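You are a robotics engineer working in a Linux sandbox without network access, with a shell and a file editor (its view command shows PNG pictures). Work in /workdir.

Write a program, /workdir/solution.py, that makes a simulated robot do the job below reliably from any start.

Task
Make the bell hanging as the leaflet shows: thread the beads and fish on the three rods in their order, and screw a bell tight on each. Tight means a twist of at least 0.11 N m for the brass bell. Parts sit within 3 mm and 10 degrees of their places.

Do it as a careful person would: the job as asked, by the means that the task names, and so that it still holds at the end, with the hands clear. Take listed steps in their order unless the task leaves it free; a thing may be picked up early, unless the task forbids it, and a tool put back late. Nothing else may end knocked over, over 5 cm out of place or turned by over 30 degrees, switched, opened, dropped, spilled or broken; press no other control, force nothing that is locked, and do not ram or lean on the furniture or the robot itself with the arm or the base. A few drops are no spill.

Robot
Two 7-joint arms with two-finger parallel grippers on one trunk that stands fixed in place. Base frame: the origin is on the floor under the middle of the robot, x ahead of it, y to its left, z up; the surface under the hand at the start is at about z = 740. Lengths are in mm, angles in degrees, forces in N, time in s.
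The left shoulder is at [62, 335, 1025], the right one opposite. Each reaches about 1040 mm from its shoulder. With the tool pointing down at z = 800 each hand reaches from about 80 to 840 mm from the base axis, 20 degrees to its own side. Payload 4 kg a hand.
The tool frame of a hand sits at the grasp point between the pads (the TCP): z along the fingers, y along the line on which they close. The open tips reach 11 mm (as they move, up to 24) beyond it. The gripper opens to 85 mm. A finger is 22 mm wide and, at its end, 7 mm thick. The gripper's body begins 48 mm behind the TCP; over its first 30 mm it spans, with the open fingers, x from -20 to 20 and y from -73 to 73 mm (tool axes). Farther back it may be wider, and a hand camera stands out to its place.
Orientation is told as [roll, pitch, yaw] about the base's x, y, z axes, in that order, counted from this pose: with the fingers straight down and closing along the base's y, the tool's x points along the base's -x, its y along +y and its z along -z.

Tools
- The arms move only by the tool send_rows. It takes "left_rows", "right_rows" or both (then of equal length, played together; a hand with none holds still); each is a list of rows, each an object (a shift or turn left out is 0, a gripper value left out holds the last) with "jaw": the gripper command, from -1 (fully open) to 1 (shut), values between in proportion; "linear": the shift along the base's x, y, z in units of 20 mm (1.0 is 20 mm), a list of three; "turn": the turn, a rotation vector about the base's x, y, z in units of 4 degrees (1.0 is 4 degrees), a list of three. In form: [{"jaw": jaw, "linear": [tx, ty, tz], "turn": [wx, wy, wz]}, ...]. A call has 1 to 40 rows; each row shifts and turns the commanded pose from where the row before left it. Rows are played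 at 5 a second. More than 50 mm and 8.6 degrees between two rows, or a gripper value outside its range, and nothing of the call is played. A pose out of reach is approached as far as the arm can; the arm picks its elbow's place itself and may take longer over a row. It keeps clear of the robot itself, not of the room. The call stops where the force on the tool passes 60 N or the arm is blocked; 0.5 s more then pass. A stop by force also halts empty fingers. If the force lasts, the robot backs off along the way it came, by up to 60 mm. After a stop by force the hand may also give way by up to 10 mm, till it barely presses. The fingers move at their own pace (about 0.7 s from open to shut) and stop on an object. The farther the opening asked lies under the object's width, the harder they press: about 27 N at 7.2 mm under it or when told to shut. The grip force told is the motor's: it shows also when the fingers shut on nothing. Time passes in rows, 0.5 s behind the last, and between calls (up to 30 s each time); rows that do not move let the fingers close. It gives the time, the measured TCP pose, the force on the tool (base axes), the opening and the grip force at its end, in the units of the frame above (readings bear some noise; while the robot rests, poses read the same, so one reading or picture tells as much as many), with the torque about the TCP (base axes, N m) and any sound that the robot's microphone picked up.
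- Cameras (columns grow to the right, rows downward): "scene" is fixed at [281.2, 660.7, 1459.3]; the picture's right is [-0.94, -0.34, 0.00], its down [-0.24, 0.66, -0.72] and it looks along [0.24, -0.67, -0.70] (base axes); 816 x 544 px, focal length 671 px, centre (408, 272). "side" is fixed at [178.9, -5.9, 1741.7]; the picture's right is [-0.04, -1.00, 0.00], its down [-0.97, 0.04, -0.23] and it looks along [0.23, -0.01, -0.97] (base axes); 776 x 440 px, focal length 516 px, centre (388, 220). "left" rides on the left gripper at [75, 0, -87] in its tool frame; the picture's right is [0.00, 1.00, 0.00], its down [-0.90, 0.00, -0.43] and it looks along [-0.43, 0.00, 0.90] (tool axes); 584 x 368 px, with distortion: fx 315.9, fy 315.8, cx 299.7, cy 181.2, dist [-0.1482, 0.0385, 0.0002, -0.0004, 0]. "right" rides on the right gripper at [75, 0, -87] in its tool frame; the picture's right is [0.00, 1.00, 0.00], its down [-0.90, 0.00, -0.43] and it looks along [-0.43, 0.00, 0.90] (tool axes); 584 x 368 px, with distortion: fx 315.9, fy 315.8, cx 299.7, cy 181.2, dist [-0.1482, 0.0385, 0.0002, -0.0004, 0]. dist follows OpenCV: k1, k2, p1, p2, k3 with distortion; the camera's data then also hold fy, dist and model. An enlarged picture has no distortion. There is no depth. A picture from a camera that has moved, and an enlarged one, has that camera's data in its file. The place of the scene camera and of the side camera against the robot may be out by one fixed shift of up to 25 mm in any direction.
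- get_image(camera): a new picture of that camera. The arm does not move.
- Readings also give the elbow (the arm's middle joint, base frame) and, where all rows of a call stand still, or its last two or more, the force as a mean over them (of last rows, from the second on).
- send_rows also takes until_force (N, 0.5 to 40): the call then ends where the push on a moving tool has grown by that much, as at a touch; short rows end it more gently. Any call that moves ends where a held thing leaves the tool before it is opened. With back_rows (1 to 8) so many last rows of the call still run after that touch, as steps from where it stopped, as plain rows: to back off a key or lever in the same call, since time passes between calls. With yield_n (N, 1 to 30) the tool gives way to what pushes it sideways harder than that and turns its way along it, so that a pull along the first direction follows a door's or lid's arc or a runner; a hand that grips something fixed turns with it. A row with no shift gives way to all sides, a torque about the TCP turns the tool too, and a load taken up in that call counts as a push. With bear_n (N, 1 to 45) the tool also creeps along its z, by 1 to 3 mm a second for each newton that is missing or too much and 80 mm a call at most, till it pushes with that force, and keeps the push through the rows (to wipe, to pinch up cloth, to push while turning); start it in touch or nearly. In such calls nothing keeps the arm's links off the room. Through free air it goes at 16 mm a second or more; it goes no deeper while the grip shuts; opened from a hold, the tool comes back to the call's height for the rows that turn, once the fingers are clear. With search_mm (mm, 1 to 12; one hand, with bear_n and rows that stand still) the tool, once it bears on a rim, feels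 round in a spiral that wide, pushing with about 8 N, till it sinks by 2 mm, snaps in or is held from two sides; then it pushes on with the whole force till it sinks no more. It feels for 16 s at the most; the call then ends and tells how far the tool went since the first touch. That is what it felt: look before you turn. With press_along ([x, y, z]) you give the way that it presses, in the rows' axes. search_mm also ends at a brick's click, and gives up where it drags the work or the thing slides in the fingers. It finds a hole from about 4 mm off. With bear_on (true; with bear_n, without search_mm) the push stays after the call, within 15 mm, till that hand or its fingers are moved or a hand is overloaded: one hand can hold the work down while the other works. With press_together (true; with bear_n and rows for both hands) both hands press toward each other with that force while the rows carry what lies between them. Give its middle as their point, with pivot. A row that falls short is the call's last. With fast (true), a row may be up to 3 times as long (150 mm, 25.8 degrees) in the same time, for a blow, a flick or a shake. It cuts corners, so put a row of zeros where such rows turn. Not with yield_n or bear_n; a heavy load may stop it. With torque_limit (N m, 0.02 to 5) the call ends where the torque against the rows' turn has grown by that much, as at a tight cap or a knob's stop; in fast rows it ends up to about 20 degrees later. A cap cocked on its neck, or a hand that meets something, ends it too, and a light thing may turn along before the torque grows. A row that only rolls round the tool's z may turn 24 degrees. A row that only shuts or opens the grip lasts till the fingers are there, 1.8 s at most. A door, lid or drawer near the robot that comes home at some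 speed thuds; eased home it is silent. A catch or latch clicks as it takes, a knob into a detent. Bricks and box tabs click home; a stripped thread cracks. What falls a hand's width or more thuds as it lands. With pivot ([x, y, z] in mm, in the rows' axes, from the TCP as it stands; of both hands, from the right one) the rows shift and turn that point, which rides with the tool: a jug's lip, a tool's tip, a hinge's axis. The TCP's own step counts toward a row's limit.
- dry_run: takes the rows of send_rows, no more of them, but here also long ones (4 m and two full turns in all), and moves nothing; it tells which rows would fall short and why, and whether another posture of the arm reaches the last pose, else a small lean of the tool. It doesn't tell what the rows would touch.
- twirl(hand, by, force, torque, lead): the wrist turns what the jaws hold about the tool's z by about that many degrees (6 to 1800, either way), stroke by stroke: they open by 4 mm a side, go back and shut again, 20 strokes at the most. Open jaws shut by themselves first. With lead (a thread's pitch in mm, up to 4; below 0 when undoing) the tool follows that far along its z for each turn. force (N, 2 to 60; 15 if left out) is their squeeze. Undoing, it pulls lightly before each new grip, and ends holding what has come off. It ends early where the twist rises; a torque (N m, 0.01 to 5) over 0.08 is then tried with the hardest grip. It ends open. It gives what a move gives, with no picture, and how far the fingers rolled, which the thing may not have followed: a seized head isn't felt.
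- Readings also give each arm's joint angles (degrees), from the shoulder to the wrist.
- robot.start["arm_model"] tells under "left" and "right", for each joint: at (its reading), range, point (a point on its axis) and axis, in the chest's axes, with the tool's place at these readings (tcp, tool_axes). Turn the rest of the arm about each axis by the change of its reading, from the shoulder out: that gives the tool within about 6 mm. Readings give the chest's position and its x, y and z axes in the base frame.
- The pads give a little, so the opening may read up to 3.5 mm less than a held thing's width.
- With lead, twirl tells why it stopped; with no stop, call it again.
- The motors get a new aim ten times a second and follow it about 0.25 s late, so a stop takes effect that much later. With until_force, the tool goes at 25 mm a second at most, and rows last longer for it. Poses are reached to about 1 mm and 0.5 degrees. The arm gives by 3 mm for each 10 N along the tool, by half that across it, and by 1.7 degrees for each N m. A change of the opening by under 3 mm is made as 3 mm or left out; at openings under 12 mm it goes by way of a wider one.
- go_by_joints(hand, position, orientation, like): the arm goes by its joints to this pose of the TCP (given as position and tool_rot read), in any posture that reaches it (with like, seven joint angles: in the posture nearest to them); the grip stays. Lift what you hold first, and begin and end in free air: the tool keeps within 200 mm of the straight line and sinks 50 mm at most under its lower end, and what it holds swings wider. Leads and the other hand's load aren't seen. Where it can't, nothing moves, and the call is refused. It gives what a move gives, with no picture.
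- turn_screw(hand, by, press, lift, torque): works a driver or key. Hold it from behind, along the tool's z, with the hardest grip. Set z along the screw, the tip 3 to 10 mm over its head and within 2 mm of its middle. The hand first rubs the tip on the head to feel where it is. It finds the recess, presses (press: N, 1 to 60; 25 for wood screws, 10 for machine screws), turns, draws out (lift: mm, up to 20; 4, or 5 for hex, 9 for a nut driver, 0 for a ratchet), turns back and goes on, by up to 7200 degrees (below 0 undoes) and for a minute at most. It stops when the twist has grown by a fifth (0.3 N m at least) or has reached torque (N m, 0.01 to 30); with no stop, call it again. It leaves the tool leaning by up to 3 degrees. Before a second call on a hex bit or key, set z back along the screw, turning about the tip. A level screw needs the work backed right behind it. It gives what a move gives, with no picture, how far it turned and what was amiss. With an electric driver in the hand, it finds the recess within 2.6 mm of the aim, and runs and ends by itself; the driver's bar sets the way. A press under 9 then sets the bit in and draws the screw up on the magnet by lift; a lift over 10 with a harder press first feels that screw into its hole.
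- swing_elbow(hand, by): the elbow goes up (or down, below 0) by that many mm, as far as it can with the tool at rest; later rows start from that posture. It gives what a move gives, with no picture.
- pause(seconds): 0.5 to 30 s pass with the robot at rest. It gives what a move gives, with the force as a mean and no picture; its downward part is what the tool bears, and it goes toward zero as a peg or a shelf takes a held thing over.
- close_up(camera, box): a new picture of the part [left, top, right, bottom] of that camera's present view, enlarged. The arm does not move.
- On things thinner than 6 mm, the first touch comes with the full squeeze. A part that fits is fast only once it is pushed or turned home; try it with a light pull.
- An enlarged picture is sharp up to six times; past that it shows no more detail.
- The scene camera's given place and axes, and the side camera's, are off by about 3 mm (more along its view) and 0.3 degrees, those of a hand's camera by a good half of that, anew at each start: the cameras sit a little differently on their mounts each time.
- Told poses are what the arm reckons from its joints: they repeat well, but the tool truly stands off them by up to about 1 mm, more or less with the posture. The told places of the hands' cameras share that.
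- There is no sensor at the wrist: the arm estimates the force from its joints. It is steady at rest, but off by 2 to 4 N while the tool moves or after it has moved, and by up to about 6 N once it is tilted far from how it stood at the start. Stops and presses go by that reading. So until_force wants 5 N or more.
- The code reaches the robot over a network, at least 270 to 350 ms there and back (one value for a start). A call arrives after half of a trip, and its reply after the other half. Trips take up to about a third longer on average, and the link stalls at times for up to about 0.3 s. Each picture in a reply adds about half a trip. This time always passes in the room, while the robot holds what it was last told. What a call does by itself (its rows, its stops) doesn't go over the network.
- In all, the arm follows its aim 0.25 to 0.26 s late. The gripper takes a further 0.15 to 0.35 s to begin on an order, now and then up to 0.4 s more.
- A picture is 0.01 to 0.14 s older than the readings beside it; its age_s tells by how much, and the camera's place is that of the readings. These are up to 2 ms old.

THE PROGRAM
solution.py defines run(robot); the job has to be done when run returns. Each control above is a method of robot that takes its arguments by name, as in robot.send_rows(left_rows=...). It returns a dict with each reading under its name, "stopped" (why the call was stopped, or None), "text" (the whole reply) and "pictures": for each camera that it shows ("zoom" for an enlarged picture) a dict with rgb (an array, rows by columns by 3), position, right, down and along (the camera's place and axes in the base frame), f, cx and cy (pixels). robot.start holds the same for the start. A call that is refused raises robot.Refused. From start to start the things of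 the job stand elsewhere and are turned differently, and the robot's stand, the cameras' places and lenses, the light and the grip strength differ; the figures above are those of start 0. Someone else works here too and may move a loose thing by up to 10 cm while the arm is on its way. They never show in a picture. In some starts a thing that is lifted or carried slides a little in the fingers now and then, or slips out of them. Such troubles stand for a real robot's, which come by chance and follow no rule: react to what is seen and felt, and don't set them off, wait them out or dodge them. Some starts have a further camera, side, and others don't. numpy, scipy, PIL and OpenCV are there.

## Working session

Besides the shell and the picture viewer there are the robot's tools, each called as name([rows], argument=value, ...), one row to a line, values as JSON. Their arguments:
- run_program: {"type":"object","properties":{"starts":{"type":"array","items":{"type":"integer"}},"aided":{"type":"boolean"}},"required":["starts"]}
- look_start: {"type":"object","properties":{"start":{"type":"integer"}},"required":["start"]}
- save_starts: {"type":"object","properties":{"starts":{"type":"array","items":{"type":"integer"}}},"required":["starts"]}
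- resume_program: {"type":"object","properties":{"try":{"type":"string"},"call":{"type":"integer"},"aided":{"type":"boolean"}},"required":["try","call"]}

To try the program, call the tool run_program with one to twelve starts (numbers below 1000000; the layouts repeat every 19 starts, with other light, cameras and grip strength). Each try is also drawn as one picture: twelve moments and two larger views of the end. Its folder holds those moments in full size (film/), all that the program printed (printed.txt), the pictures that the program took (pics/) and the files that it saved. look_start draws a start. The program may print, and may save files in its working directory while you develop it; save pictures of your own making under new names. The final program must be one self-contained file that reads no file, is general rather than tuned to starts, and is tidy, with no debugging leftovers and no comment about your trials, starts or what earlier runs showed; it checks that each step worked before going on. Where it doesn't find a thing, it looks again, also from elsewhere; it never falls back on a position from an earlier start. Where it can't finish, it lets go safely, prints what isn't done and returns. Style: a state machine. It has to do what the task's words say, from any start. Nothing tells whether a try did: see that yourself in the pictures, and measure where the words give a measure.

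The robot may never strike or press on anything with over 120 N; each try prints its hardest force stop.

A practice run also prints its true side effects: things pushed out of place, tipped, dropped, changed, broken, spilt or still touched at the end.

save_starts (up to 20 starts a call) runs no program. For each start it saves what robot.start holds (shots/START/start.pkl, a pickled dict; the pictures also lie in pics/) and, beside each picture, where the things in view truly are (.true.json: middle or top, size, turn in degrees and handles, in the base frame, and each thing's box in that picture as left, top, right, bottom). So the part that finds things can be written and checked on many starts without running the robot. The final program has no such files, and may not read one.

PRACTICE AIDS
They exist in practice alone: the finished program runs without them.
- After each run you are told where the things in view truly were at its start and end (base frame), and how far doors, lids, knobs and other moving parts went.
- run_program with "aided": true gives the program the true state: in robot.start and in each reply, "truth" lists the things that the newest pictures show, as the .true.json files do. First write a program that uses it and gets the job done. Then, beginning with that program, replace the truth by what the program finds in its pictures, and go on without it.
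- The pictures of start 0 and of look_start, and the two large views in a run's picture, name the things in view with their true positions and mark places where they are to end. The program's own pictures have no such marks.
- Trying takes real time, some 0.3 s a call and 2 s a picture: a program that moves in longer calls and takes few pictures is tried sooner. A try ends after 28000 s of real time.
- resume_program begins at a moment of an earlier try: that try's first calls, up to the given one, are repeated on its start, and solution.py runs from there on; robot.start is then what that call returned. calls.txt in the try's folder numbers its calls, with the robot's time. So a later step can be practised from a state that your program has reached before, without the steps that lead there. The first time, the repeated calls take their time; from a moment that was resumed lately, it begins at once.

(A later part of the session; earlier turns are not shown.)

```bash
cd /workdir && cat src/p3b_bench.py src/p4_arm.py
```

```text
# ---------------------------------------------------------------- what is known of the table

def levelled(pose, z):
    return Pose(pose.p, turn(Z, heading(pose.R[:, 0]))).at_height(z)


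def over(pose, size, point, margin=1.0):
    """Whether the point lies over the rectangle of that size, or within the margin beside it."""
    return bool(np.all(np.abs(pose.to_local(point)[:2]) < np.array(size) / 2 + margin))


def find_bar(view):
    """The bar's pose from a view of the whole table, or None."""
    plan = Plan((150, -600), (1000, 600), 3.0)
    red = plan.mosaic([view], [colour_maps(view)["red"]], BAR_Z)
    pose, score = plan.best_place(red, rectangle(BAR_SIZE), rectangle(BAR_SIZE, 15), BAR_Z, range(-88, 90, 4))
    pose, found = fit([BAR, *ROD_SHAPES.values()], pose, [view], (10, 10, *FLAT, 4), reach=8, spacing=3)
    return levelled(pose, BAR_Z) if score > 0.5 and found.share() > 0.35 else None


class Bench:
    """The bar, what stands round it, the loose parts, and the parts on the rods."""

    def __init__(self, bar):
        self.bar, self.holder = bar, bar.at_height(HOLDER_Z)
        self.mat, self.leaflet, self.strips = None, None, []
        self.loose, self.stacks = [], {rod: [] for rod in RODS}
        self.plan = Plan(bar.p - [450, 650, 0], bar.p + [450, 650, 0], 1.0)

    def find_fixtures(self, views):
        """Finds the mat, the peg strips and the leaflet, which the last view faces; tells whether all showed."""
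        self.holder = self.bar.at_height(HOLDER_Z)
        beside_bar = self.bar.at_height(MAT_Z).to_base(rectangle((220, 420)))
        maps = [colour_maps(view, beside_bar) for view in views]
        plan = Plan(self.bar.p - [400, 520, 0], self.bar.p + [400, 520, 0], 3.0)
        yaw, scores = heading(self.bar.R[:, 0]), []

        def mosaic(colour, z):
            return plan.mosaic(views, [m[colour] for m in maps], z)

        def find_plate(likeness, size, z, yaws):
            pose, score = plan.best_place(likeness, rectangle(size), rectangle(size, 15), z, yaws)
            scores.append(score)
            pose = fit([plate(size)], pose, views, (5, 5, *FLAT, 3), reach=6, spacing=4)[0]
            return levelled(pose, z)

        self.mat = find_plate(mosaic("dark", MAT_Z), MAT_SIZE, MAT_Z, yaw + np.arange(-10, 11, 2))
        wood = mosaic("wood", STRIP_Z)
        wood[~plan.footprint(self.mat.to_base(rectangle(MAT_SIZE, -6)))] = -1
        self.strips = []
        for size, _, _ in STRIPS:
            self.strips.append(find_plate(wood, size, STRIP_Z, range(-88, 90, 4)))
            wood[plan.footprint(self.strips[-1].to_base(rectangle(size, 10)))] = -1
        lean = turn(Y, LEAFLET_LEAN - 90)
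        z = LEAFLET_Z + (lean @ DRAWING_PLACE)[2]
        ink = plan.mosaic(views[-1:], [np.max([maps[-1][paint] for paint in PAINT_HUES], axis=0)], z)
        ink[self.mat.to_local(plan.places(z))[..., 0] < MAT_SIZE[0] / 2 + 20] = 0
        drawing, _ = plan.best_place(ink, rectangle(DRAWING_SIZE), rectangle(DRAWING_SIZE, 15), z,
                                     yaw + np.arange(-30, 31, 2))
        sheet = fit([plate(DRAWING_SIZE)], Pose(drawing.p, drawing.R @ lean), views, (8, 8, *FLAT, 3),
                    drawing.R, reach=6, spacing=4)[0] @ Pose(-DRAWING_PLACE)
        self.leaflet, found = fit([LEAFLET], sheet, views, (5, 5, 2, 0.01, 3, 2), drawing.R, reach=6, spacing=5)
        return min(*scores, found.share()) > 0.35

    def levels_at(self, view, uv):
        """The heights at which a loose part that shows at this pixel may lie; it may have fallen on the work."""
        floors = [(self.bar, BAR_SIZE), (self.holder, HOLDER_SIZE), (self.holder.at_height(FOOT_Z), FOOT_SIZE),
                  *((pose, size) for pose, (size, _, _) in zip(self.strips, STRIPS)),
                  (self.mat, np.add(MAT_SIZE, 2 * MAT_RIM))]
        floor = next((pose.p[2] for pose, size in floors if over(pose, size, view.on_level(uv, pose.p[2] + 10))),
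                     TABLE_Z)
        top = max((part.pose.p[2] + part.shape.half_height for part in self.threaded()), default=0)
        return [floor] + [z for z in np.arange(BAR_Z + 15, min(top, BAR_Z + 60), 14)
                          if over(self.bar, BAR_SIZE, view.on_level(uv, z + 10))]

    def rod_tip(self, rod):
        y, length = RODS[rod]
        return self.bar.to_base([0, y, length])

    def seat(self, rod, shape, place=None):
        """Where a part belongs at this place on the rod (else on top), with a fish's head to the left."""
        height = sum(2 * part.shape.half_height for part in self.stacks[rod][:place]) + shape.half_height
        return self.bar @ Pose(np.array([0, RODS[rod][0], height]), turn(Z, -90))

    def threaded(self):
        return [part for stack in self.stacks.values() for part in stack]

    def skews(self):
        """For each fish on the rods, the topmost first: its rod, its place there, and how far it is turned."""
        return [(rod, place, wrap(heading(part.pose.R[:, 0]) - heading(self.bar.R[:, 0]) + 90))
                for rod, stack in self.stacks.items() for place, part in reversed(list(enumerate(stack)))
                if part.shape is FISH]

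    def creep(self):
        """How far the bar has slid along its holder."""
        return self.holder.to_local(self.bar.p)[1]

    def move_bar(self, bar):
        for part in self.threaded():
            part.pose = bar @ self.bar.inverse() @ part.pose
        self.bar = bar

    def bare_rod(self, rod):
        """What stands out of the rod over its parts."""
        filled = sum(2 * part.shape.half_height for part in self.stacks[rod])
        return rod_shape(*RODS[rod], min(filled, RODS[rod][1] - 2))

    def sight_bar(self, view, rods):
        """Where the bar is by this view of it and of these rods with their parts; it may have been nudged."""
        def fitted(x, y, yaw):
            start = self.bar @ Pose(np.array([x, y, 0.0]), turn(Z, yaw))
            return fit([BAR, *work], start, [view], (3, 3, 0.5, 0.2, 0.2, 1.5), reach=4)

        work, onto_bar = [], self.bar.inverse()
        for rod in rods:
            pieces = [(onto_bar @ part.pose).to_base(piece) for part in self.stacks[rod] for piece in part.shape.pieces]
            work.append(Shape("work", self.bare_rod(rod).pieces + pieces))
        tries = [fitted(0, 0, 0)]
        if match(work, tries[0][0], [view], 0.6).share() < 0.35:
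            tries += [fitted(*offset) for offset in product((-7, 0, 7), (-14, -7, 0, 7, 14), (-4, 0, 4))]
        return max(tries, key=lambda attempt: attempt[1].merit())[0]

    def sight_tip(self, rod, view):
        """Where the rod's tip is by this close view, or None if it isn't near its place. The bar follows it."""
        bar, found = fit([self.bare_rod(rod)], self.sight_bar(view, [rod]), [view], (0.7, 0.7, 0.3, 0.1, 0.1, 0.1),
                         reach=1.5, spacing=0.5)
        if found.share() < 0.5:
            return None
        self.move_bar(levelled(bar, BAR_Z))
        return bar.to_base([0, *RODS[rod]])

    def sight_part(self, rod, place, view):
        """Measures how far a part on a rod is turned and how high it stands; tells whether it is there."""
        part = self.stacks[rod][place]
        seat = self.seat(rod, part.shape, place)
        seen = part.fitted([view], (0.7, 0.7, 2, 1, 1, 15))
        if part.shape is FISH and seen.share < 0.6:
            turned = (Part(part.kind, seat @ Pose(0 * Z, turn(Z, yaw))) for yaw in range(0, 360, 12))
            seen = max(seen, *(other.fitted([view], (0.7, 0.7, 1, 1, 1, 15)) for other in turned),
                       key=lambda other: other.merit)
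        self.read_colours(view)
        if seen.share < 0.35 or seen.cover(view) < 0.33:
            return False
        height = seen.pose.p[2] if part.shape is BELL else seat.p[2]
        part.pose = levelled(Pose(seat.p, seen.pose.R), height)
        return True

    def solids(self, without):
        """All that stands on the table, but for the leaflet and the given parts, as convex sets of points."""
        yield from (self.bar.to_base(rectangle(size)) for size in (BAR_SIZE, RINGS_SIZE))
        yield self.holder.to_base(rectangle(HOLDER_SIZE))
        yield self.holder.at_height(FOOT_Z).to_base(rectangle(FOOT_SIZE))
        yield from (self.bar.to_base(rod.points) for rod in ROD_SHAPES.values())
        if self.mat:
            yield self.mat.to_base(rectangle(MAT_SIZE, MAT_RIM))
        for pose, (size, pegs, height) in zip(self.strips, STRIPS):
            yield pose.to_base(rectangle(size))
            yield from (pose.to_base(ring(2.2, height, 8) + x * X) for x in pegs)
        for part in self.loose + self.threaded():
            if part not in without:
                yield from map(part.pose.to_base, part.shape.pieces)

    def read_colours(self, view):
        """Works out the view's colour maps. Washed-out orange counts only where it cannot be wood."""
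        maps = view.maps = colour_maps(view, self.mat.to_base(rectangle(MAT_SIZE)))
        wooden = ~view.mask(self.mat.to_base(rectangle(MAT_SIZE, -4)))
        for pose, (size, _, _) in zip(self.strips, STRIPS):
            wooden |= view.mask(pose.to_base(block(size, STRIP_Z - MAT_Z)), 4)
        np.maximum(maps["orange"], maps["washed orange"], out=maps["orange"], where=~wooden)

    def hide_work(self, view):
        """Reads the view's colours, without what could pass for a loose part: the work and the leaflet."""
        view.hide(self.leaflet.to_base(LEAFLET.points), 2)
        for size in (BAR_SIZE, RINGS_SIZE):
            view.hide(self.bar.to_base(block(size, 20, 2)), under=BAR_Z)
        for rod in RODS:
            view.hide(self.bar.to_base(self.bare_rod(rod).points), 2)
        for part in self.threaded():
            view.hide(part.points(), 3, under=part.pose.p[2] + 5)
        self.read_colours(view)
        view.maps["white"][view.mask(self.holder.to_base(block(FOOT_SIZE, HOLDER_Z - MAT_Z, 2)))] = 0
        for paint in ("red", "gold", "white"):
            view.maps[paint][view.veil > (0 if paint == "red" else BAR_Z)] = 0
        for part in self.threaded():
            view.maps[part.paint][view.mask(part.points(), 3)] = 0

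    def update(self, views):
        """Brings the loose parts in line with new views."""
        sightings, covers = [], {}
        for view in views:
            self.hide_work(view)
            sightings += [(readings, view) for readings in spot(view, self.levels_at)]
            for part in self.loose:
                if part.seen(view) > 0.6:
                    covers[part] = max(covers.get(part, 0.0), part.cover(view))
        self.loose = [part for part in self.loose if covers.get(part, 1.0) > 0.25]
        sightings.sort(key=lambda sighting: -sighting[0][0].merit)
        while sightings:
            first = sightings[0][0][0]
            eyes = {part: view.camera.p for readings, view in sightings if first.overlaps(readings[0])
                    for part in readings}
            eyes.update({old: eyes[first] for old in self.loose if first.overlaps(old)})
            sightings = [sighting for sighting in sightings if not first.overlaps(sighting[0][0])]
            showing = [view for view in views if first.seen(view) > 0.6]
            part = measure(eyes, showing)
            known = [old for old in self.loose if part.overlaps(old)]
            if len(showing) == 1 and any(old.views > 1 and old.fitted(showing, STILL).merit > 0.8 * part.merit
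                                         for old in known):
                continue
            on_rod = any(np.linalg.norm((part.pose.p - self.rod_tip(rod))[:2]) < 8 for rod in RODS)
            on_table = over(self.mat, MAT_SIZE, part.pose.p, 190) and TABLE_Z < part.pose.p[2] < BAR_Z + 80
            if part.share > 0.38 and on_table and not on_rod:
                part.failures = max((old.failures for old in known), default=0)
                self.loose = [old for old in self.loose if old not in known] + [part]


class Terrain:
    """How high things stand over each place of the table, widened by several margins."""

    FINGER_MARGINS, TRAVEL_MARGIN = (5, 3, 1), 15
    TRAVEL_FLOOR = MAT_Z + 36       # a loose part may have been moved to anywhere

    def __init__(self, bench, without=()):
        self.plan = bench.plan
        heights = np.full(self.plan.size, TABLE_Z, np.float32)
        for points in bench.solids(without):
            np.maximum(heights, points[:, 2].max(), out=heights, where=self.plan.footprint(points))
        if bench.leaflet:
            sheet = bench.leaflet.shifted(3 * bench.leaflet.R[:, 2])
            under = self.plan.footprint(sheet.to_base(rectangle(LEAFLET_SIZE, 6) + LEAFLET_SIZE[0] / 2 * X))
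            rise = (sheet.p - self.plan.places(0.0)[under]) @ sheet.R[:, 2] / sheet.R[2, 2]
            heights[under] = np.maximum(heights[under], rise)
        self.bare = heights
        self.heights = {m: cv2.dilate(heights, cv2.getStructuringElement(cv2.MORPH_ELLIPSE, (2 * m + 1,) * 2))
                        for m in self.FINGER_MARGINS}
        self.heights[self.TRAVEL_MARGIN] = cv2.dilate(np.maximum(heights, self.TRAVEL_FLOOR),
                                                      np.ones((2 * self.TRAVEL_MARGIN + 1,) * 2))

    def clearance(self, points, margin):
        """How far the points could sink before they touch."""
        return float((points[:, 2] - self.heights[margin][self.plan.index(points)]).min())

    def room(self, tool, opening, width):
        """The margin that the fingers keep beside things at this pose; 0 where the hand does not fit."""
        fingers, body = map(tool.to_base, hand_points(opening, width))
        margin = next((m for m in self.FINGER_MARGINS if self.clearance(fingers, m) >= 2), 0)
        return margin if margin and self.clearance(body, 3) >= 3 else 0

    def raised_clear(self, tool, points):
        """The tool pose, raised if its points (tool frame) would come close to anything."""
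        return tool.shifted(max(0.0, 8 - self.clearance(tool.to_base(points), 5)) * Z)

    def bare_mat(self):
        """How far the bare mat reaches round each place."""
        return cv2.distanceTransform((np.abs(self.bare - MAT_Z) < 1).astype(np.uint8), cv2.DIST_L2, 3)

    def free_spots(self, near, count):
        """Bare places on the mat: the roomy ones near that point first."""
        room, places = self.bare_mat(), self.plan.places(MAT_Z)
        worth = np.where(room > 24, np.minimum(room, 70) - 0.1 * np.linalg.norm(places - near, axis=2), -np.inf)
        spots = []
        while len(spots) < count and np.isfinite(worth.max()):
            row, column = np.unravel_index(worth.argmax(), worth.shape)
            spots.append(places[row, column])
            worth[max(row - 40, 0):row + 40, max(column - 40, 0):column + 40] = -np.inf
        return spots


# ---------------------------------------------------------------- the arms

class Blocked(Exception):
    """A move did not get where it was meant to."""


class OutOfReach(Blocked):
    """The arm has no way to a pose."""


class Dropped(Exception):
    """The part has left the fingers."""


class Kinematics:
    """The arm's joints, to tell beforehand which poses it reaches and in what posture."""

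    EASY = np.array([0.0, 20.0, -25.0, 85.0, 10.0, 80.0, 0.0])
    PULL = np.array([0.3, 0.3, 1.0, 0.0, 0.3, 0.3, 0.0])
    SPARE = np.array([10.0, 10.0, 10.0, 1.0, 10.0, 5.0, 15.0])

    def __init__(self, start, side):
        model = start["arm_model"][side]
        chest = Pose(np.array(start["chest position"]), np.array(start["chest axes"]).T)
        self.at = np.array(model["at"])
        self.low, self.high = np.array(model["range"]).T
        self.points = chest.to_base(model["point"])
        self.axes = unit(np.array(model["axis"]) @ chest.R.T)
        self.tool = chest @ Pose(np.array(model["tcp"]), np.array(model["tool_axes"]).T)
        self.shoulder = self.points[1]
        self.hand_length = np.linalg.norm(self.points[5] - self.tool.p)
        self.span = (np.linalg.norm(self.points[3] - self.points[1])
                     + np.linalg.norm(self.points[5] - self.points[3]))
        self.roll_per_yaw = float(np.sign(self.axes[6] @ Z))

    def forward(self, q):
        moved = Pose(np.zeros(3))
        points, axes = np.empty((7, 3)), np.empty((7, 3))
        for i in range(7):
            points[i], axes[i] = moved.to_base(self.points[i]), moved.R @ self.axes[i]
            R = turn(axes[i], q[i] - self.at[i])
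            moved = Pose(points[i] - R @ points[i], R) @ moved
        return moved @ self.tool, points, axes

    def stretch(self, pose):
        """The distance from shoulder to wrist at this tool pose."""
        return np.linalg.norm(pose.backed(self.hand_length).p - self.shoulder)

    def within_reach(self, pose):
        """The pose, moved level toward or away from the shoulder if the arm could not take it up."""
        wrist = pose.backed(self.hand_length).p - self.shoulder
        stretch = np.clip(np.linalg.norm(wrist), 290.0, self.span - 4)
        level = np.sqrt(max(stretch ** 2 - wrist[2] ** 2, 0.0)) * unit(wrist[:2])
        return pose.shifted(np.r_[level - wrist[:2], 0.0])

    def strain(self, pose):
        """How near its limits the arm is at this pose: 0 at ease, infinite where it does not reach."""
        stretch = self.stretch(pose)
        q = self.solve(pose) if stretch < self.span - 2 else None
        if q is None:
            return np.inf
        return (max(0.0, stretch - self.span + 30) / 15 + max(0.0, 350 - stretch) / 40
                + max(0.0, abs(q[6]) - 125) / 15 + max(0.0, abs(q[5]) - 100) / 10 + max(0.0, 15 - q[5]) / 20)

    def solve(self, pose):
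        """Joint angles for this tool pose in an easy posture, or None."""
        wrist = pose.backed(self.hand_length).p
        if not 250 < self.stretch(pose) < self.span + 5 or wrist[0] < 150:
            return None
        q = self.EASY.copy()
        q[0] = np.sign(self.axes[0] @ Z) * heading(wrist - self.shoulder) - 15
        yaw_error = pose.lean_and_yaw()[1] - self.forward(q)[0].lean_and_yaw()[1]
        q[6] = self.roll_per_yaw * wrap(yaw_error)
        low, high = self.low + self.SPARE, self.high - self.SPARE
        for _ in range(40):
            tool, points, axes = self.forward(q)
            error = np.r_[pose.p - tool.p, 4 * turn_of(pose.R @ tool.R.T)]
            J = np.r_[np.radians(np.cross(axes, tool.p - points)).T, 4 * axes.T]
            q[6] = wrap(q[6])
            inside = np.clip(q, low + 4, high - 4)
            cramped = (inside != q) & (np.arange(7) != 3)
            pull = 1e-3 * np.where(cramped, 30.0, self.PULL) + 1e-4
            aim = np.where(cramped, inside, np.where(self.PULL > 0, self.EASY, q))
            step = np.linalg.solve(J.T @ J + np.diag(pull), J.T @ error + pull * (aim - q))
            q += step * min(1.0, 25.0 / np.abs(step).max())
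            q[3] = max(q[3], self.low[3])
            if np.abs(step).max() < 0.2:
                break
        fits = np.linalg.norm(error) < 2.5 and np.all((q > low) & (q < high))
        return q if fits else None


class Arm:
    """One arm with its gripper and camera."""

    def __init__(self, robot, side):
        self.robot, self.side, self.sign = robot, side, 1 if side == "left" else -1
        self.joints = Kinematics(robot.start, side)
        self.lens = robot.start["pictures"][side]
        self.take(robot.start, resync=True)
        axes = np.array([self.lens[name] for name in ("right", "down", "along")], float).T
        self.mount = self.pose.inverse() @ Pose(np.array(self.lens["position"], float), axes)
        self.load = np.zeros((0, 3))

    def take(self, reply, resync=False):
        """Keeps the readings of a reply."""
        self.reply = reply
        R = Rotation.from_euler("xyz", self.reading("tool_rot"), degrees=True).as_matrix()
        self.pose = Pose(self.reading("position"), R @ TOOL_DOWN)
        self.q = self.reading("joint angles")
        self.gap = float(self.reading("finger_gap"))
        if resync or reply["stopped"]:
            self.aim = self.pose
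        return reply["stopped"]

    def reading(self, name):
        return np.array(self.reply[f"{self.side}_{name}"], float)

    def rows(self, poses):
        return [{"linear": ((b.p - a.p) / 20).tolist(), "turn": (turn_of(b.R @ a.R.T) / 4).tolist()}
                for a, b in zip([self.aim] + poses, poses)]

    def send(self, rows, **options):
        stopped = self.take(self.robot.send_rows(**{f"{self.side}_rows": rows}, **options))
        if stopped and "left the tool" in stopped:
            raise Dropped
        return stopped

    def play(self, poses, **options):
        """Follows the poses; returns why the arm stopped early, or None."""
        for first in range(0, len(poses), 40):
            batch = poses[first:first + 40]
            rows = self.rows(batch)
            self.aim = batch[-1]
            stopped = self.send(rows, **options)
            if not stopped and np.linalg.norm(self.pose.p - self.aim.p) > 4:
                stopped = self.send([{}] * 3)
            if not stopped and np.linalg.norm(self.pose.p - self.aim.p) > 6:
                self.aim, stopped = self.pose, "fell short"
            if stopped:
                return stopped
        return None

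    def line(self, pose, step=25.0, **options):
        return self.play(between(self.aim, pose, step), **options)

    def settle(self, pose):
        """Goes to a nearby pose and takes out most of what the arm lands beside it."""
        stopped = self.line(pose)
        for _ in range(2):
            error = pose.p - self.pose.p
            if stopped or np.abs(error[:2]).max() < 0.4:
                break
            stopped = self.line(self.aim.shifted(0.6 * error))
        return stopped

    def set_gap(self, gap):
        return self.send([{"jaw": float(np.clip(1 - 2 * gap / 85.0, -1, 1))}])

    def roll(self, degrees, pitch=0.0, **options):
        """Turns the hand about its z, following a thread of that pitch."""
        rolls = np.linspace(0, degrees, int(abs(degrees) / (8 if pitch else 20)) + 2)[1:]
        return self.play([self.aim @ Pose(pitch * roll / 360 * Z, turn(Z, roll)) for roll in rolls], **options)

    def twirl(self, degrees, torque):
        lead = float(np.copysign(THREAD_PITCH, degrees))
        return self.take(self.robot.twirl(hand=self.side, by=degrees, lead=lead, torque=torque), resync=True)

    def points(self):
        """The hand as it stands, with what it holds, in the tool frame."""
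        gap = 5 * round(self.gap / 5)
        return np.vstack([*hand_points(gap, gap), self.load])

    def route(self, goal, terrain):
        """Poses that lead to the goal: straight up, across just clear of the terrain, straight down."""
        q = self.joints.solve(goal)
        if q is None:
            raise OutOfReach("no posture there")
        short = wrap(goal.lean_and_yaw()[1] - self.aim.lean_and_yaw()[1])
        by_wrist = self.joints.roll_per_yaw * (q[6] - self.q[6])
        way = [self.aim] + between(self.aim, goal, 28, short + 360.0 * round((by_wrist - short) / 360.0))
        if terrain is not None:
            points, order = self.points(), np.arange(len(way))
            apart = np.abs(order[:, None] - order)
            for _ in range(2):
                way = [self.joints.within_reach(pose) for pose in way]
                need = np.array([pose.p[2] + 15 - terrain.clearance(pose.to_base(points), terrain.TRAVEL_MARGIN)
                                 for pose in way])
                floor = (need - 25 * np.maximum(apart - 1, 0)).max(1)
                way = [pose.at_height(max(pose.p[2], z)) for pose, z in zip(way, floor)]
        way = [self.joints.within_reach(pose) for pose in way]
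        poses = []
        for a, b in zip([self.aim] + way, way + [goal]):
            poses += between(a, b, 40) + [b] * (b is way[0] or b is way[-1] or b is goal)
        return poses

    def reaches(self, poses):
        """Whether the robot itself finds that it can follow the poses."""
        rows = self.rows(poses[::-1][::len(poses) // 40 + 1][::-1])
        return "fall short" not in self.robot.dry_run(**{f"{self.side}_rows": rows})["text"]

    def fly(self, goal, terrain):
        """Travels to the goal, by way of a fresh posture if the present one does not get there."""
        poses = self.route(goal, terrain)
        if not self.reaches(poses):
            self.go_home(terrain)
            poses = self.route(goal, terrain)
            if not self.reaches(poses):
                raise OutOfReach("no way there")
        stopped = self.play(poses)
        if not stopped and np.linalg.norm(self.pose.p - goal.p) > 2.5:
            self.aim = self.pose
            stopped = self.line(goal)
        if stopped:
            raise Blocked(stopped)

    def go_home(self, terrain=None):
        """Takes up an easy posture, high over this arm's side of the table."""
        home = Pose(np.array([400.0, 280.0 * self.sign, 1100.0]), tool_turn(90 * self.sign))
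        if terrain is not None:
            self.play(self.route(home, terrain))
        if self.pose.p[2] < 1000:
            self.line(self.joints.within_reach(self.pose.at_height(1050)), 40)
        easy = self.joints.solve(home)
        if not self.turn_joints(easy):      # a flipped wrist comes round only in small stages
            for q in np.linspace(self.q, easy, 10)[1:-1]:
                self.turn_joints(q)
            if not self.turn_joints(easy):
                raise Blocked("no way to an easy posture")

    def turn_joints(self, q):
        """Goes by the joints to this posture, with the hand kept high; tells whether the robot found a way."""
        pose = self.joints.forward(q)[0]
        angles = Rotation.from_matrix(pose.R @ TOOL_DOWN).as_euler("xyz", degrees=True)
        try:
            reply = self.robot.go_by_joints(hand=self.side, position=pose.at_height(max(pose.p[2], 1040)).p.tolist(),
                                            orientation=angles.tolist(), like=q.tolist())
        except self.robot.Refused:
            return False
        return not self.take(reply, resync=True)

    def drifted(self):
        """Whether the arm has worked itself into a posture far from the easy one for its pose."""
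        easy = self.joints.solve(self.pose)
        return easy is not None and np.abs(self.q - easy)[3:].max() > 35

    def park(self, terrain):
        self.fly(Pose(np.array([360.0, 480.0 * self.sign, 1080.0]), tool_turn(90 * self.sign)), terrain)

    def pose_to_see(self, point, distance, R, off_axis=(0.0, 0.0)):
        """The tool pose with axes R that has the point at that distance from the camera.

        off_axis is how far right and down of the picture's middle it is to show, in degrees.
        """
        ray = unit(np.r_[np.tan(np.radians(off_axis)), 1.0])
        return Pose(point - R @ self.mount.to_base(distance * ray), R)

    def picture(self, point=None, radius=None):
        """An enlarged picture that shows a ball around the point, or else the whole view."""
        height, width = self.lens["rgb"].shape[:2]
        box = np.array([0.0, 0.0, width, height])
        if point is not None:
            seen = (self.pose @ self.mount).to_local(point)
            x = seen[:2] / seen[2]
            k1, k2 = self.lens["dist"][:2]
            middle = (x * (1 + k1 * (x @ x) + k2 * (x @ x) ** 2) * self.lens["f"]
                      + [self.lens["cx"], self.lens["cy"]])
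            half = np.array([width / height, 1.0]) * np.clip(
                radius * self.lens["f"] / seen[2], height / 12, height / 2)
            middle = np.clip(middle, half, box[2:] - half)
            box = np.r_[middle - half, middle + half]
        picture = self.robot.close_up(camera=self.side, box=[int(round(b)) for b in box])["pictures"]["zoom"]
        return View(picture, self.pose, self.gap, self.mount)
```

```bash
cd /workdir && cat src/p5_plan.py
```

```text
# ---------------------------------------------------------------- choosing grips and places

MOST_LEAN = 55.0            # of the tool from the vertical
MOST_SLANT = 30.0           # of the tool from a part's hole, for threading
BELL_SEAT = 3.0             # a bell stands this much higher before it is screwed on
RELAY_COST = 9.0            # of setting a part down and taking it anew
STRADDLE = 41.0             # the opening at which the finger tips meet a fish's head and tail
STROKE = 150.0              # degrees, in spinning a bell down
PUSH = 45                   # how far a part that can't be gripped is pushed
ROOM_COST = {5: 0.0, 3: 0.7, 1: 3.0, 0: np.inf}


@dataclass
class Hold:
    """How a part sits in the hand."""
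    shape: Shape
    held: Pose               # the part in the tool frame
    width: float
    opening: float

    def upright(self):
        """The same hold, with the end of the hole that faces the palm as the part's top where it has two."""
        if self.shape is BELL or self.held.R[2, 2] <= 0:
            return self
        return replace(self, held=Pose(self.held.p, self.held.R @ turn(X, 180)))

    def slant(self):
        return angle(self.held.R[:, 2], -Z)

    def tool_for(self, part_pose):
        return part_pose @ self.held.inverse()

    def hover(self, part_pose, tip):
        """The tool pose from which the camera sees the part and, just below and beside it, a rod's tip."""
        tool = self.tool_for(part_pose.at_height(tip[2] + self.shape.half_height + 12))
        overhang = (self.shape.points @ self.held.R[0]).max()
        return tool.shifted(-(overhang + 13) * unit(tool.R[:, 0] * [1, 1, 0]))

    def threadable(self):
        """Whether it can go on a rod as it is held; a fish has to be held by its sides."""
        return self.slant() < MOST_SLANT + 1 and abs(self.width - self.shape.width) < 1

    def least_fall(self, attitude):
        """How far over the mat the part is, in this attitude, when the hand is just clear of it."""
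        tool = self.tool_for(Pose(rest_height(self.shape, attitude) * Z, attitude))
        if angle(tool.R[:, 2], -Z) > MOST_LEAN:
            return np.inf
        fingers, body = (tool.to_base(points)[:, 2].min() for points in hand_points(self.opening, self.width))
        return max(0.5, 2.2 - fingers, 3.2 - body)

    def resting_attitude(self):
        """How the part can be set down from this hold, or None.

        If possible it stands, or leans so little that it rights itself; else it lies on its side.
        """
        excess = max(0.0, self.slant() - MOST_LEAN + 0.1)
        toward_upright = turn(unit(np.cross(-self.held.R[2], Z)), excess)
        if excess < (5 if self.shape is BELL else 18) and self.least_fall(toward_upright) < 5:
            return toward_upright
        on_side = turn(swing(unit(self.held.R[2] * [self.shape is not FISH, 1, 0]), -Z))
        return on_side if self.least_fall(on_side) < 6 else None


@dataclass
class Grip:
    arm: Arm
    part: Part
    rod: str                 # None for a part that is only to be moved out of the way
    tool: Pose
    hold: Hold
    cost: float


@dataclass
class Pinch:
    """A line along which the pads can close on a part, in the part's frame."""
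    closing: np.ndarray
    width: float
    middle: np.ndarray
    depths: tuple            # how far the tips may reach past the middle, the best first
    sides: tuple = (0, 3, -3, 6, -6)
    least_slant: float = 0.0


def pinches(shape):
    if shape is FISH:
        return [pinch for s in (1, -1) for pinch in (
            Pinch(s * Y, 14.0, 2 * X, (2, -1, -4, -7), (0, 4, -4, 9, -9)),
            Pinch(s * Z, 29.0, 0 * X, (5, 3, 1, -1.5, -3.5), (0, 5, -5, 11, -11, 16, -16)),
            Pinch(s * X, FISH_LENGTH, FISH_MIDDLE, (5, 3, 1, -1.5, -3.5), (0,), 65),
            Pinch(s * X, FISH_LENGTH, FISH_MIDDLE, (14, 12), (0, 5, -5)))]
    middle, depths = (9 * Z, (9, 6, 3)) if shape is BELL else (0 * Z, (5, 3.5, 2))
    return ([Pinch(s * Z, 2 * shape.half_height, 0 * Z, (5, 3, 1)) for s in (1, -1)]
            + [Pinch(turn(Z, a) @ Y, shape.width, middle, depths) for a in range(0, 360, 15)])


def approaches(part):
    """The ways in which the hand can come at the part, cheapest first: cost, tool axes (part frame), pinch."""
    found = []
    for pinch in pinches(part.shape):
        closing = pinch.closing
        for slant in range(-180, 180, 10) if abs(part.pose.R[2] @ closing) < 0.5 else ():
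            along = turn(closing, slant) @ (Y if closing[2] else -Z)
            lean, off_hole = angle(part.pose.R @ along, -Z), angle(along, -Z)
            if part.shape is not BELL:
                off_hole = min(off_hole, 180 - off_hole)
            if lean <= MOST_LEAN and off_hole >= pinch.least_slant:
                found.append((lean / 20 + off_hole / 14, np.c_[np.cross(closing, along), closing, along], pinch))
    return sorted(found, key=lambda approach: approach[0])


def holds(part, R, pinch):
    """The holds of one approach, cheapest first: cost, tool pose, hold.

    They differ by where the part comes to lie on the pads, and by the opening.
    """
    options = [(0.4 * (pinch.depths[0] - depth) + 0.25 * abs(side) + (11 - spare) / 3, depth, side, spare)
               for depth in pinch.depths for side in pinch.sides for spare in (11, 7)]
    for cost, depth, side, spare in sorted(options):
        tool = Pose(pinch.middle + R @ [side, 0, depth - tip_reach(pinch.width)], R)
        yield cost, part.pose @ tool, Hold(part.shape, tool.inverse(), pinch.width, pinch.width + spare).upright()


class Planner:
    """Chooses how to take a part, and how to stand the hand to thread it or set it down."""

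    def __init__(self, bench, arms):
        self.bench, self.arms = bench, arms
        self.shunned = []        # arms, each with a tool pose at which a grip or a move has failed

    @staticmethod
    def turning(arm, tool):
        """A small cost for turning the hand away from how it stands."""
        return np.linalg.norm(turn_of(tool.R @ arm.pose.R.T)) / 200

    def strain(self, arm, tool):
        """The arm's strain at this pose and on the last of the way there; infinite near a shunned pose."""
        if any(other is arm and np.linalg.norm(pose.p - tool.p) < 60
               and np.linalg.norm(turn_of(pose.R @ tool.R.T)) < 35 for other, pose in self.shunned):
            return np.inf
        return max(arm.joints.strain(tool), arm.joints.strain(tool.backed(60)))

    def threading(self, arm, hold, rod, terrain):
        """Where the part is to be let go on the rod, and the cost; None if it can't be threaded so."""
        hold = replace(hold, held=Pose(hold.held.p * [1, 0, 1], hold.held.R))
        seat = self.bench.seat(rod, hold.shape).shifted((BELL_SEAT if hold.shape is BELL else 0.8) * Z)
        tip = self.bench.rod_tip(rod)
        slide = tip[2] - seat.p[2] + hold.shape.half_height
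        best = (None, np.inf)
        turned = [seat @ Pose(np.zeros(3), turn(Z, yaw)) for yaw in range(0, 1 if hold.shape is FISH else 360, 20)]
        for pose in sorted(turned, key=lambda pose: self.turning(arm, hold.tool_for(pose))):
            tool = hold.tool_for(pose)
            cost = self.turning(arm, tool)
            if cost < best[1] - 0.2:
                rise = next((rise for rise in np.arange(0, max(slide - 12, 1), 3.0)
                             if terrain.room(tool.shifted(rise * Z), hold.opening, hold.width) >= 3), np.inf)
                cost += rise / 30
            if cost < best[1] - 0.2:
                cost += arm.joints.strain(tool.shifted((slide + 8) * Z))
            if cost < best[1] - 0.2:
                cost += arm.joints.strain(hold.hover(pose, tip)) / 2
            if cost < best[1] - 0.2:
                best = (pose.shifted(rise * Z), cost)
        return best

    def setting_down(self, arm, kind, hold, rod, terrain):
        """A pose for the part on a free spot of the mat, from where it can be taken on toward the rod, or None."""
        attitude = hold.resting_attitude()
        if attitude is None:
            return None
        fall, options = hold.least_fall(attitude), []
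        for rank, spot in enumerate(terrain.free_spots(np.array([420.0, 0.0, MAT_Z]), 8)):
            for yaw in range(0, 360, 30):
                pose = Pose(spot + (rest_height(hold.shape, attitude) + fall) * Z, turn(Z, yaw) @ attitude)
                tool = hold.tool_for(pose)
                cost = 0.5 * rank + self.turning(arm, tool) + ROOM_COST[terrain.room(tool, hold.opening, hold.width)]
                if np.isfinite(cost):
                    options.append((cost + self.strain(arm, tool), pose))
        poses = [pose for cost, pose in sorted(options, key=lambda option: option[0]) if np.isfinite(cost)]
        for pose in poses[:24:3] if rod else ():
            onward = self.grip(Part(kind, pose.shifted(-fall * Z)), rod, arm)
            if onward and onward.cost < (RELAY_COST if attitude[2, 2] > 0.5 else 2 * RELAY_COST + 3):
                return pose
        return poses[0] if poses else None

    def twirling(self, bell, busy_arm):
        """The arm and the tool pose from which a stroke turns a bell: upright, or leaning the least it can."""
        for lean, arm in product(np.arange(0, 6, 0.5), sorted(self.arms, key=lambda arm: arm is not busy_arm)):
            outward = unit((bell.pose.p - arm.joints.shoulder) * [1, 1, 0])
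            R = turn(np.cross(outward, Z), lean) @ tool_turn(heading(-outward) + STROKE / 2)
            tool = Pose(bell.pose.p + 9 * Z, R).backed(6)
            if np.isfinite(arm.joints.strain(tool.backed(25))):
                return arm, tool
        raise OutOfReach("no arm gets over the bell")

    def straightening(self, rod, pose, way, busy_arm):
        """The arm, and its tool poses before and at the touch, that turn a fish on the rod that way to that pose.

        One finger pushes on the end that stands out. The other stays clear: a push on the rod would tip the bar.
        """
        terrain, options = Terrain(self.bench, self.bench.stacks[rod]), []
        for lean, side, camera in product((55, 45), (1, -1), (1, -1)):
            R = tool_turn(90 * side * camera, camera * lean)
            end = way * side * (STRADDLE / 2 + 7) * X
            corner = end + R @ [-11 * camera, 0, tip_reach(STRADDLE)]
            touch = pose @ Pose(FISH_MIDDLE + end - side * FISH.width / 2 * Y, turn(Z, 6 * way))
            tools = [touch @ Pose(-side * away * Y - corner, R) for away in (30, 0)]
            room = min(terrain.room(tool, STRADDLE, STRADDLE) for tool in tools)
            for arm in self.arms if room else ():
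                cost = ROOM_COST[room] + max(map(arm.joints.strain, tools)) + (55 - lean) / 10 + (arm is not busy_arm)
                options.append((cost, arm, tools))
        cost, arm, tools = min(options, key=lambda option: option[0], default=(np.inf, None, None))
        if np.isinf(cost):
            raise OutOfReach("no hand gets at the fish")
        return arm, *tools

    @staticmethod
    def free_ways(part, terrain):
        """The level shifts along which the part can slide, those that end in the open or toward it first."""
        def jam(shift):
            return np.mean(points[:, 2] + 3 < terrain.bare[terrain.plan.index(points + shift)])

        def cost(shift):
            end = part.pose.p + shift
            return np.linalg.norm(spots - end, axis=1).min() - 5 * min(room[terrain.plan.index(end)], 35)

        points, shifts = part.points(), []
        room, spots = terrain.bare_mat(), np.array(terrain.free_spots(part.pose.p, 8))
        for way in ring(1.0, 0.0, 24):
            free = list(takewhile(lambda along: jam(along * way) < jam(0) + 0.05, range(5, PUSH + 1, 5)))
            shifts += [along * way for along in free[2:][-1:]]
        return sorted(shifts, key=cost)

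    @staticmethod
    def behind(part, shift, depth, terrain):
        """Tool poses from which the shut fingers push the part along the shift, that deep under its top."""
        way = Pose(part.pose.p, turn(Z, heading(shift))).at_height(part.points()[:, 2].max() - depth)
        across = way.to_local(part.points())[:, 1]
        square = np.interp((0, 0.4, -0.4, 0.8, -0.8), (-1, 1), (across.min(), across.max()))
        glancing = [aside for out in (2, 5, 8) for aside in (across.max() + out, across.min() - out)]
        for aside, lean, yaw in (*product(square, (0 * X, -Y, X, -X), range(0, 360, 90)),
                                 *product(glancing, [0 * X], (90, 270))):
            R = way.R @ turn(lean, 30) @ tool_turn(yaw)
            rise = np.abs(R[2, :2]) @ (11, 7)       # of the tips' highest corner over their middle
            starts = (Pose(way.to_base([-back, aside, -rise]), R).backed(tip_reach(0)) for back in range(16, 56, 4))
            start = next((tool for tool in starts if terrain.room(tool, 0, 0)), None)
            if start and all(terrain.room(start.backed(back), 0, 0) for back in (15, 35)):
                yield start

    def pushing(self, part, busy_arm):
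        """The arm, and its tool poses from and to which the shut fingers push the part into the open, or None."""
        with_part, terrain = Terrain(self.bench), Terrain(self.bench, [part])
        for depth, shift in product((9, 5, 2), self.free_ways(part, terrain)):
            for start in self.behind(part, shift, depth, with_part):
                path = [start.shifted(along * (shift + 4 * unit(shift))) for along in (0.25, 0.5, 0.75, 1)]
                for arm in sorted(self.arms, key=lambda arm: arm is not busy_arm):
                    if (all(terrain.room(tool, 0, 0) for tool in path)
                            and self.strain(arm, start) + arm.joints.strain(path[-1]) < 4):
                        return arm, start, path[-1]
        return None

    def grip(self, part, rod, busy_arm):
        """The cheapest grip that brings the part toward the rod (or to a free spot, with no rod), or None."""
        terrain, best, least, onward = Terrain(self.bench, [part]), None, np.inf, {}

        def onward_cost(arm, hold):
            axes = hold.held.R if hold.shape is FISH else hold.held.R[:, 2]
            key = (arm, hold.opening, *np.round(np.r_[hold.held.p, axes.ravel()], 1))
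            if key not in onward:
                direct = self.threading(arm, hold, rod, terrain)[1] if rod and hold.threadable() else np.inf
                attitude = hold.resting_attitude()
                by_way_of_mat = np.inf if attitude is None else RELAY_COST * (1 if attitude[2, 2] > 0.5 else 2)
                onward[key] = min(direct, by_way_of_mat)
            return onward[key]

        for approach_cost, R, pinch in approaches(part):
            strains = {}
            for hold_cost, tool, hold in holds(part, R, pinch):
                if approach_cost + hold_cost + (0 if rod and hold.threadable() else RELAY_COST) > least:
                    break
                room = min(terrain.room(tool.backed(back), hold.opening, hold.width) for back in (0, 15, 35))
                for arm in self.arms if room else ():
                    cost = (approach_cost + hold_cost + ROOM_COST[room] + self.turning(arm, tool)
                            + (arm is not busy_arm) + max(0.0, -arm.sign * tool.p[1] - 100) / 60)
                    if cost < least and arm not in strains:
                        strains[arm] = self.strain(arm, tool)
                    if cost < least and cost + strains[arm] < least:
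                        cost += strains[arm] + onward_cost(arm, hold)
                        if cost < least:
                            best, least = Grip(arm, part, rod, tool, hold, cost), cost
        return best
```

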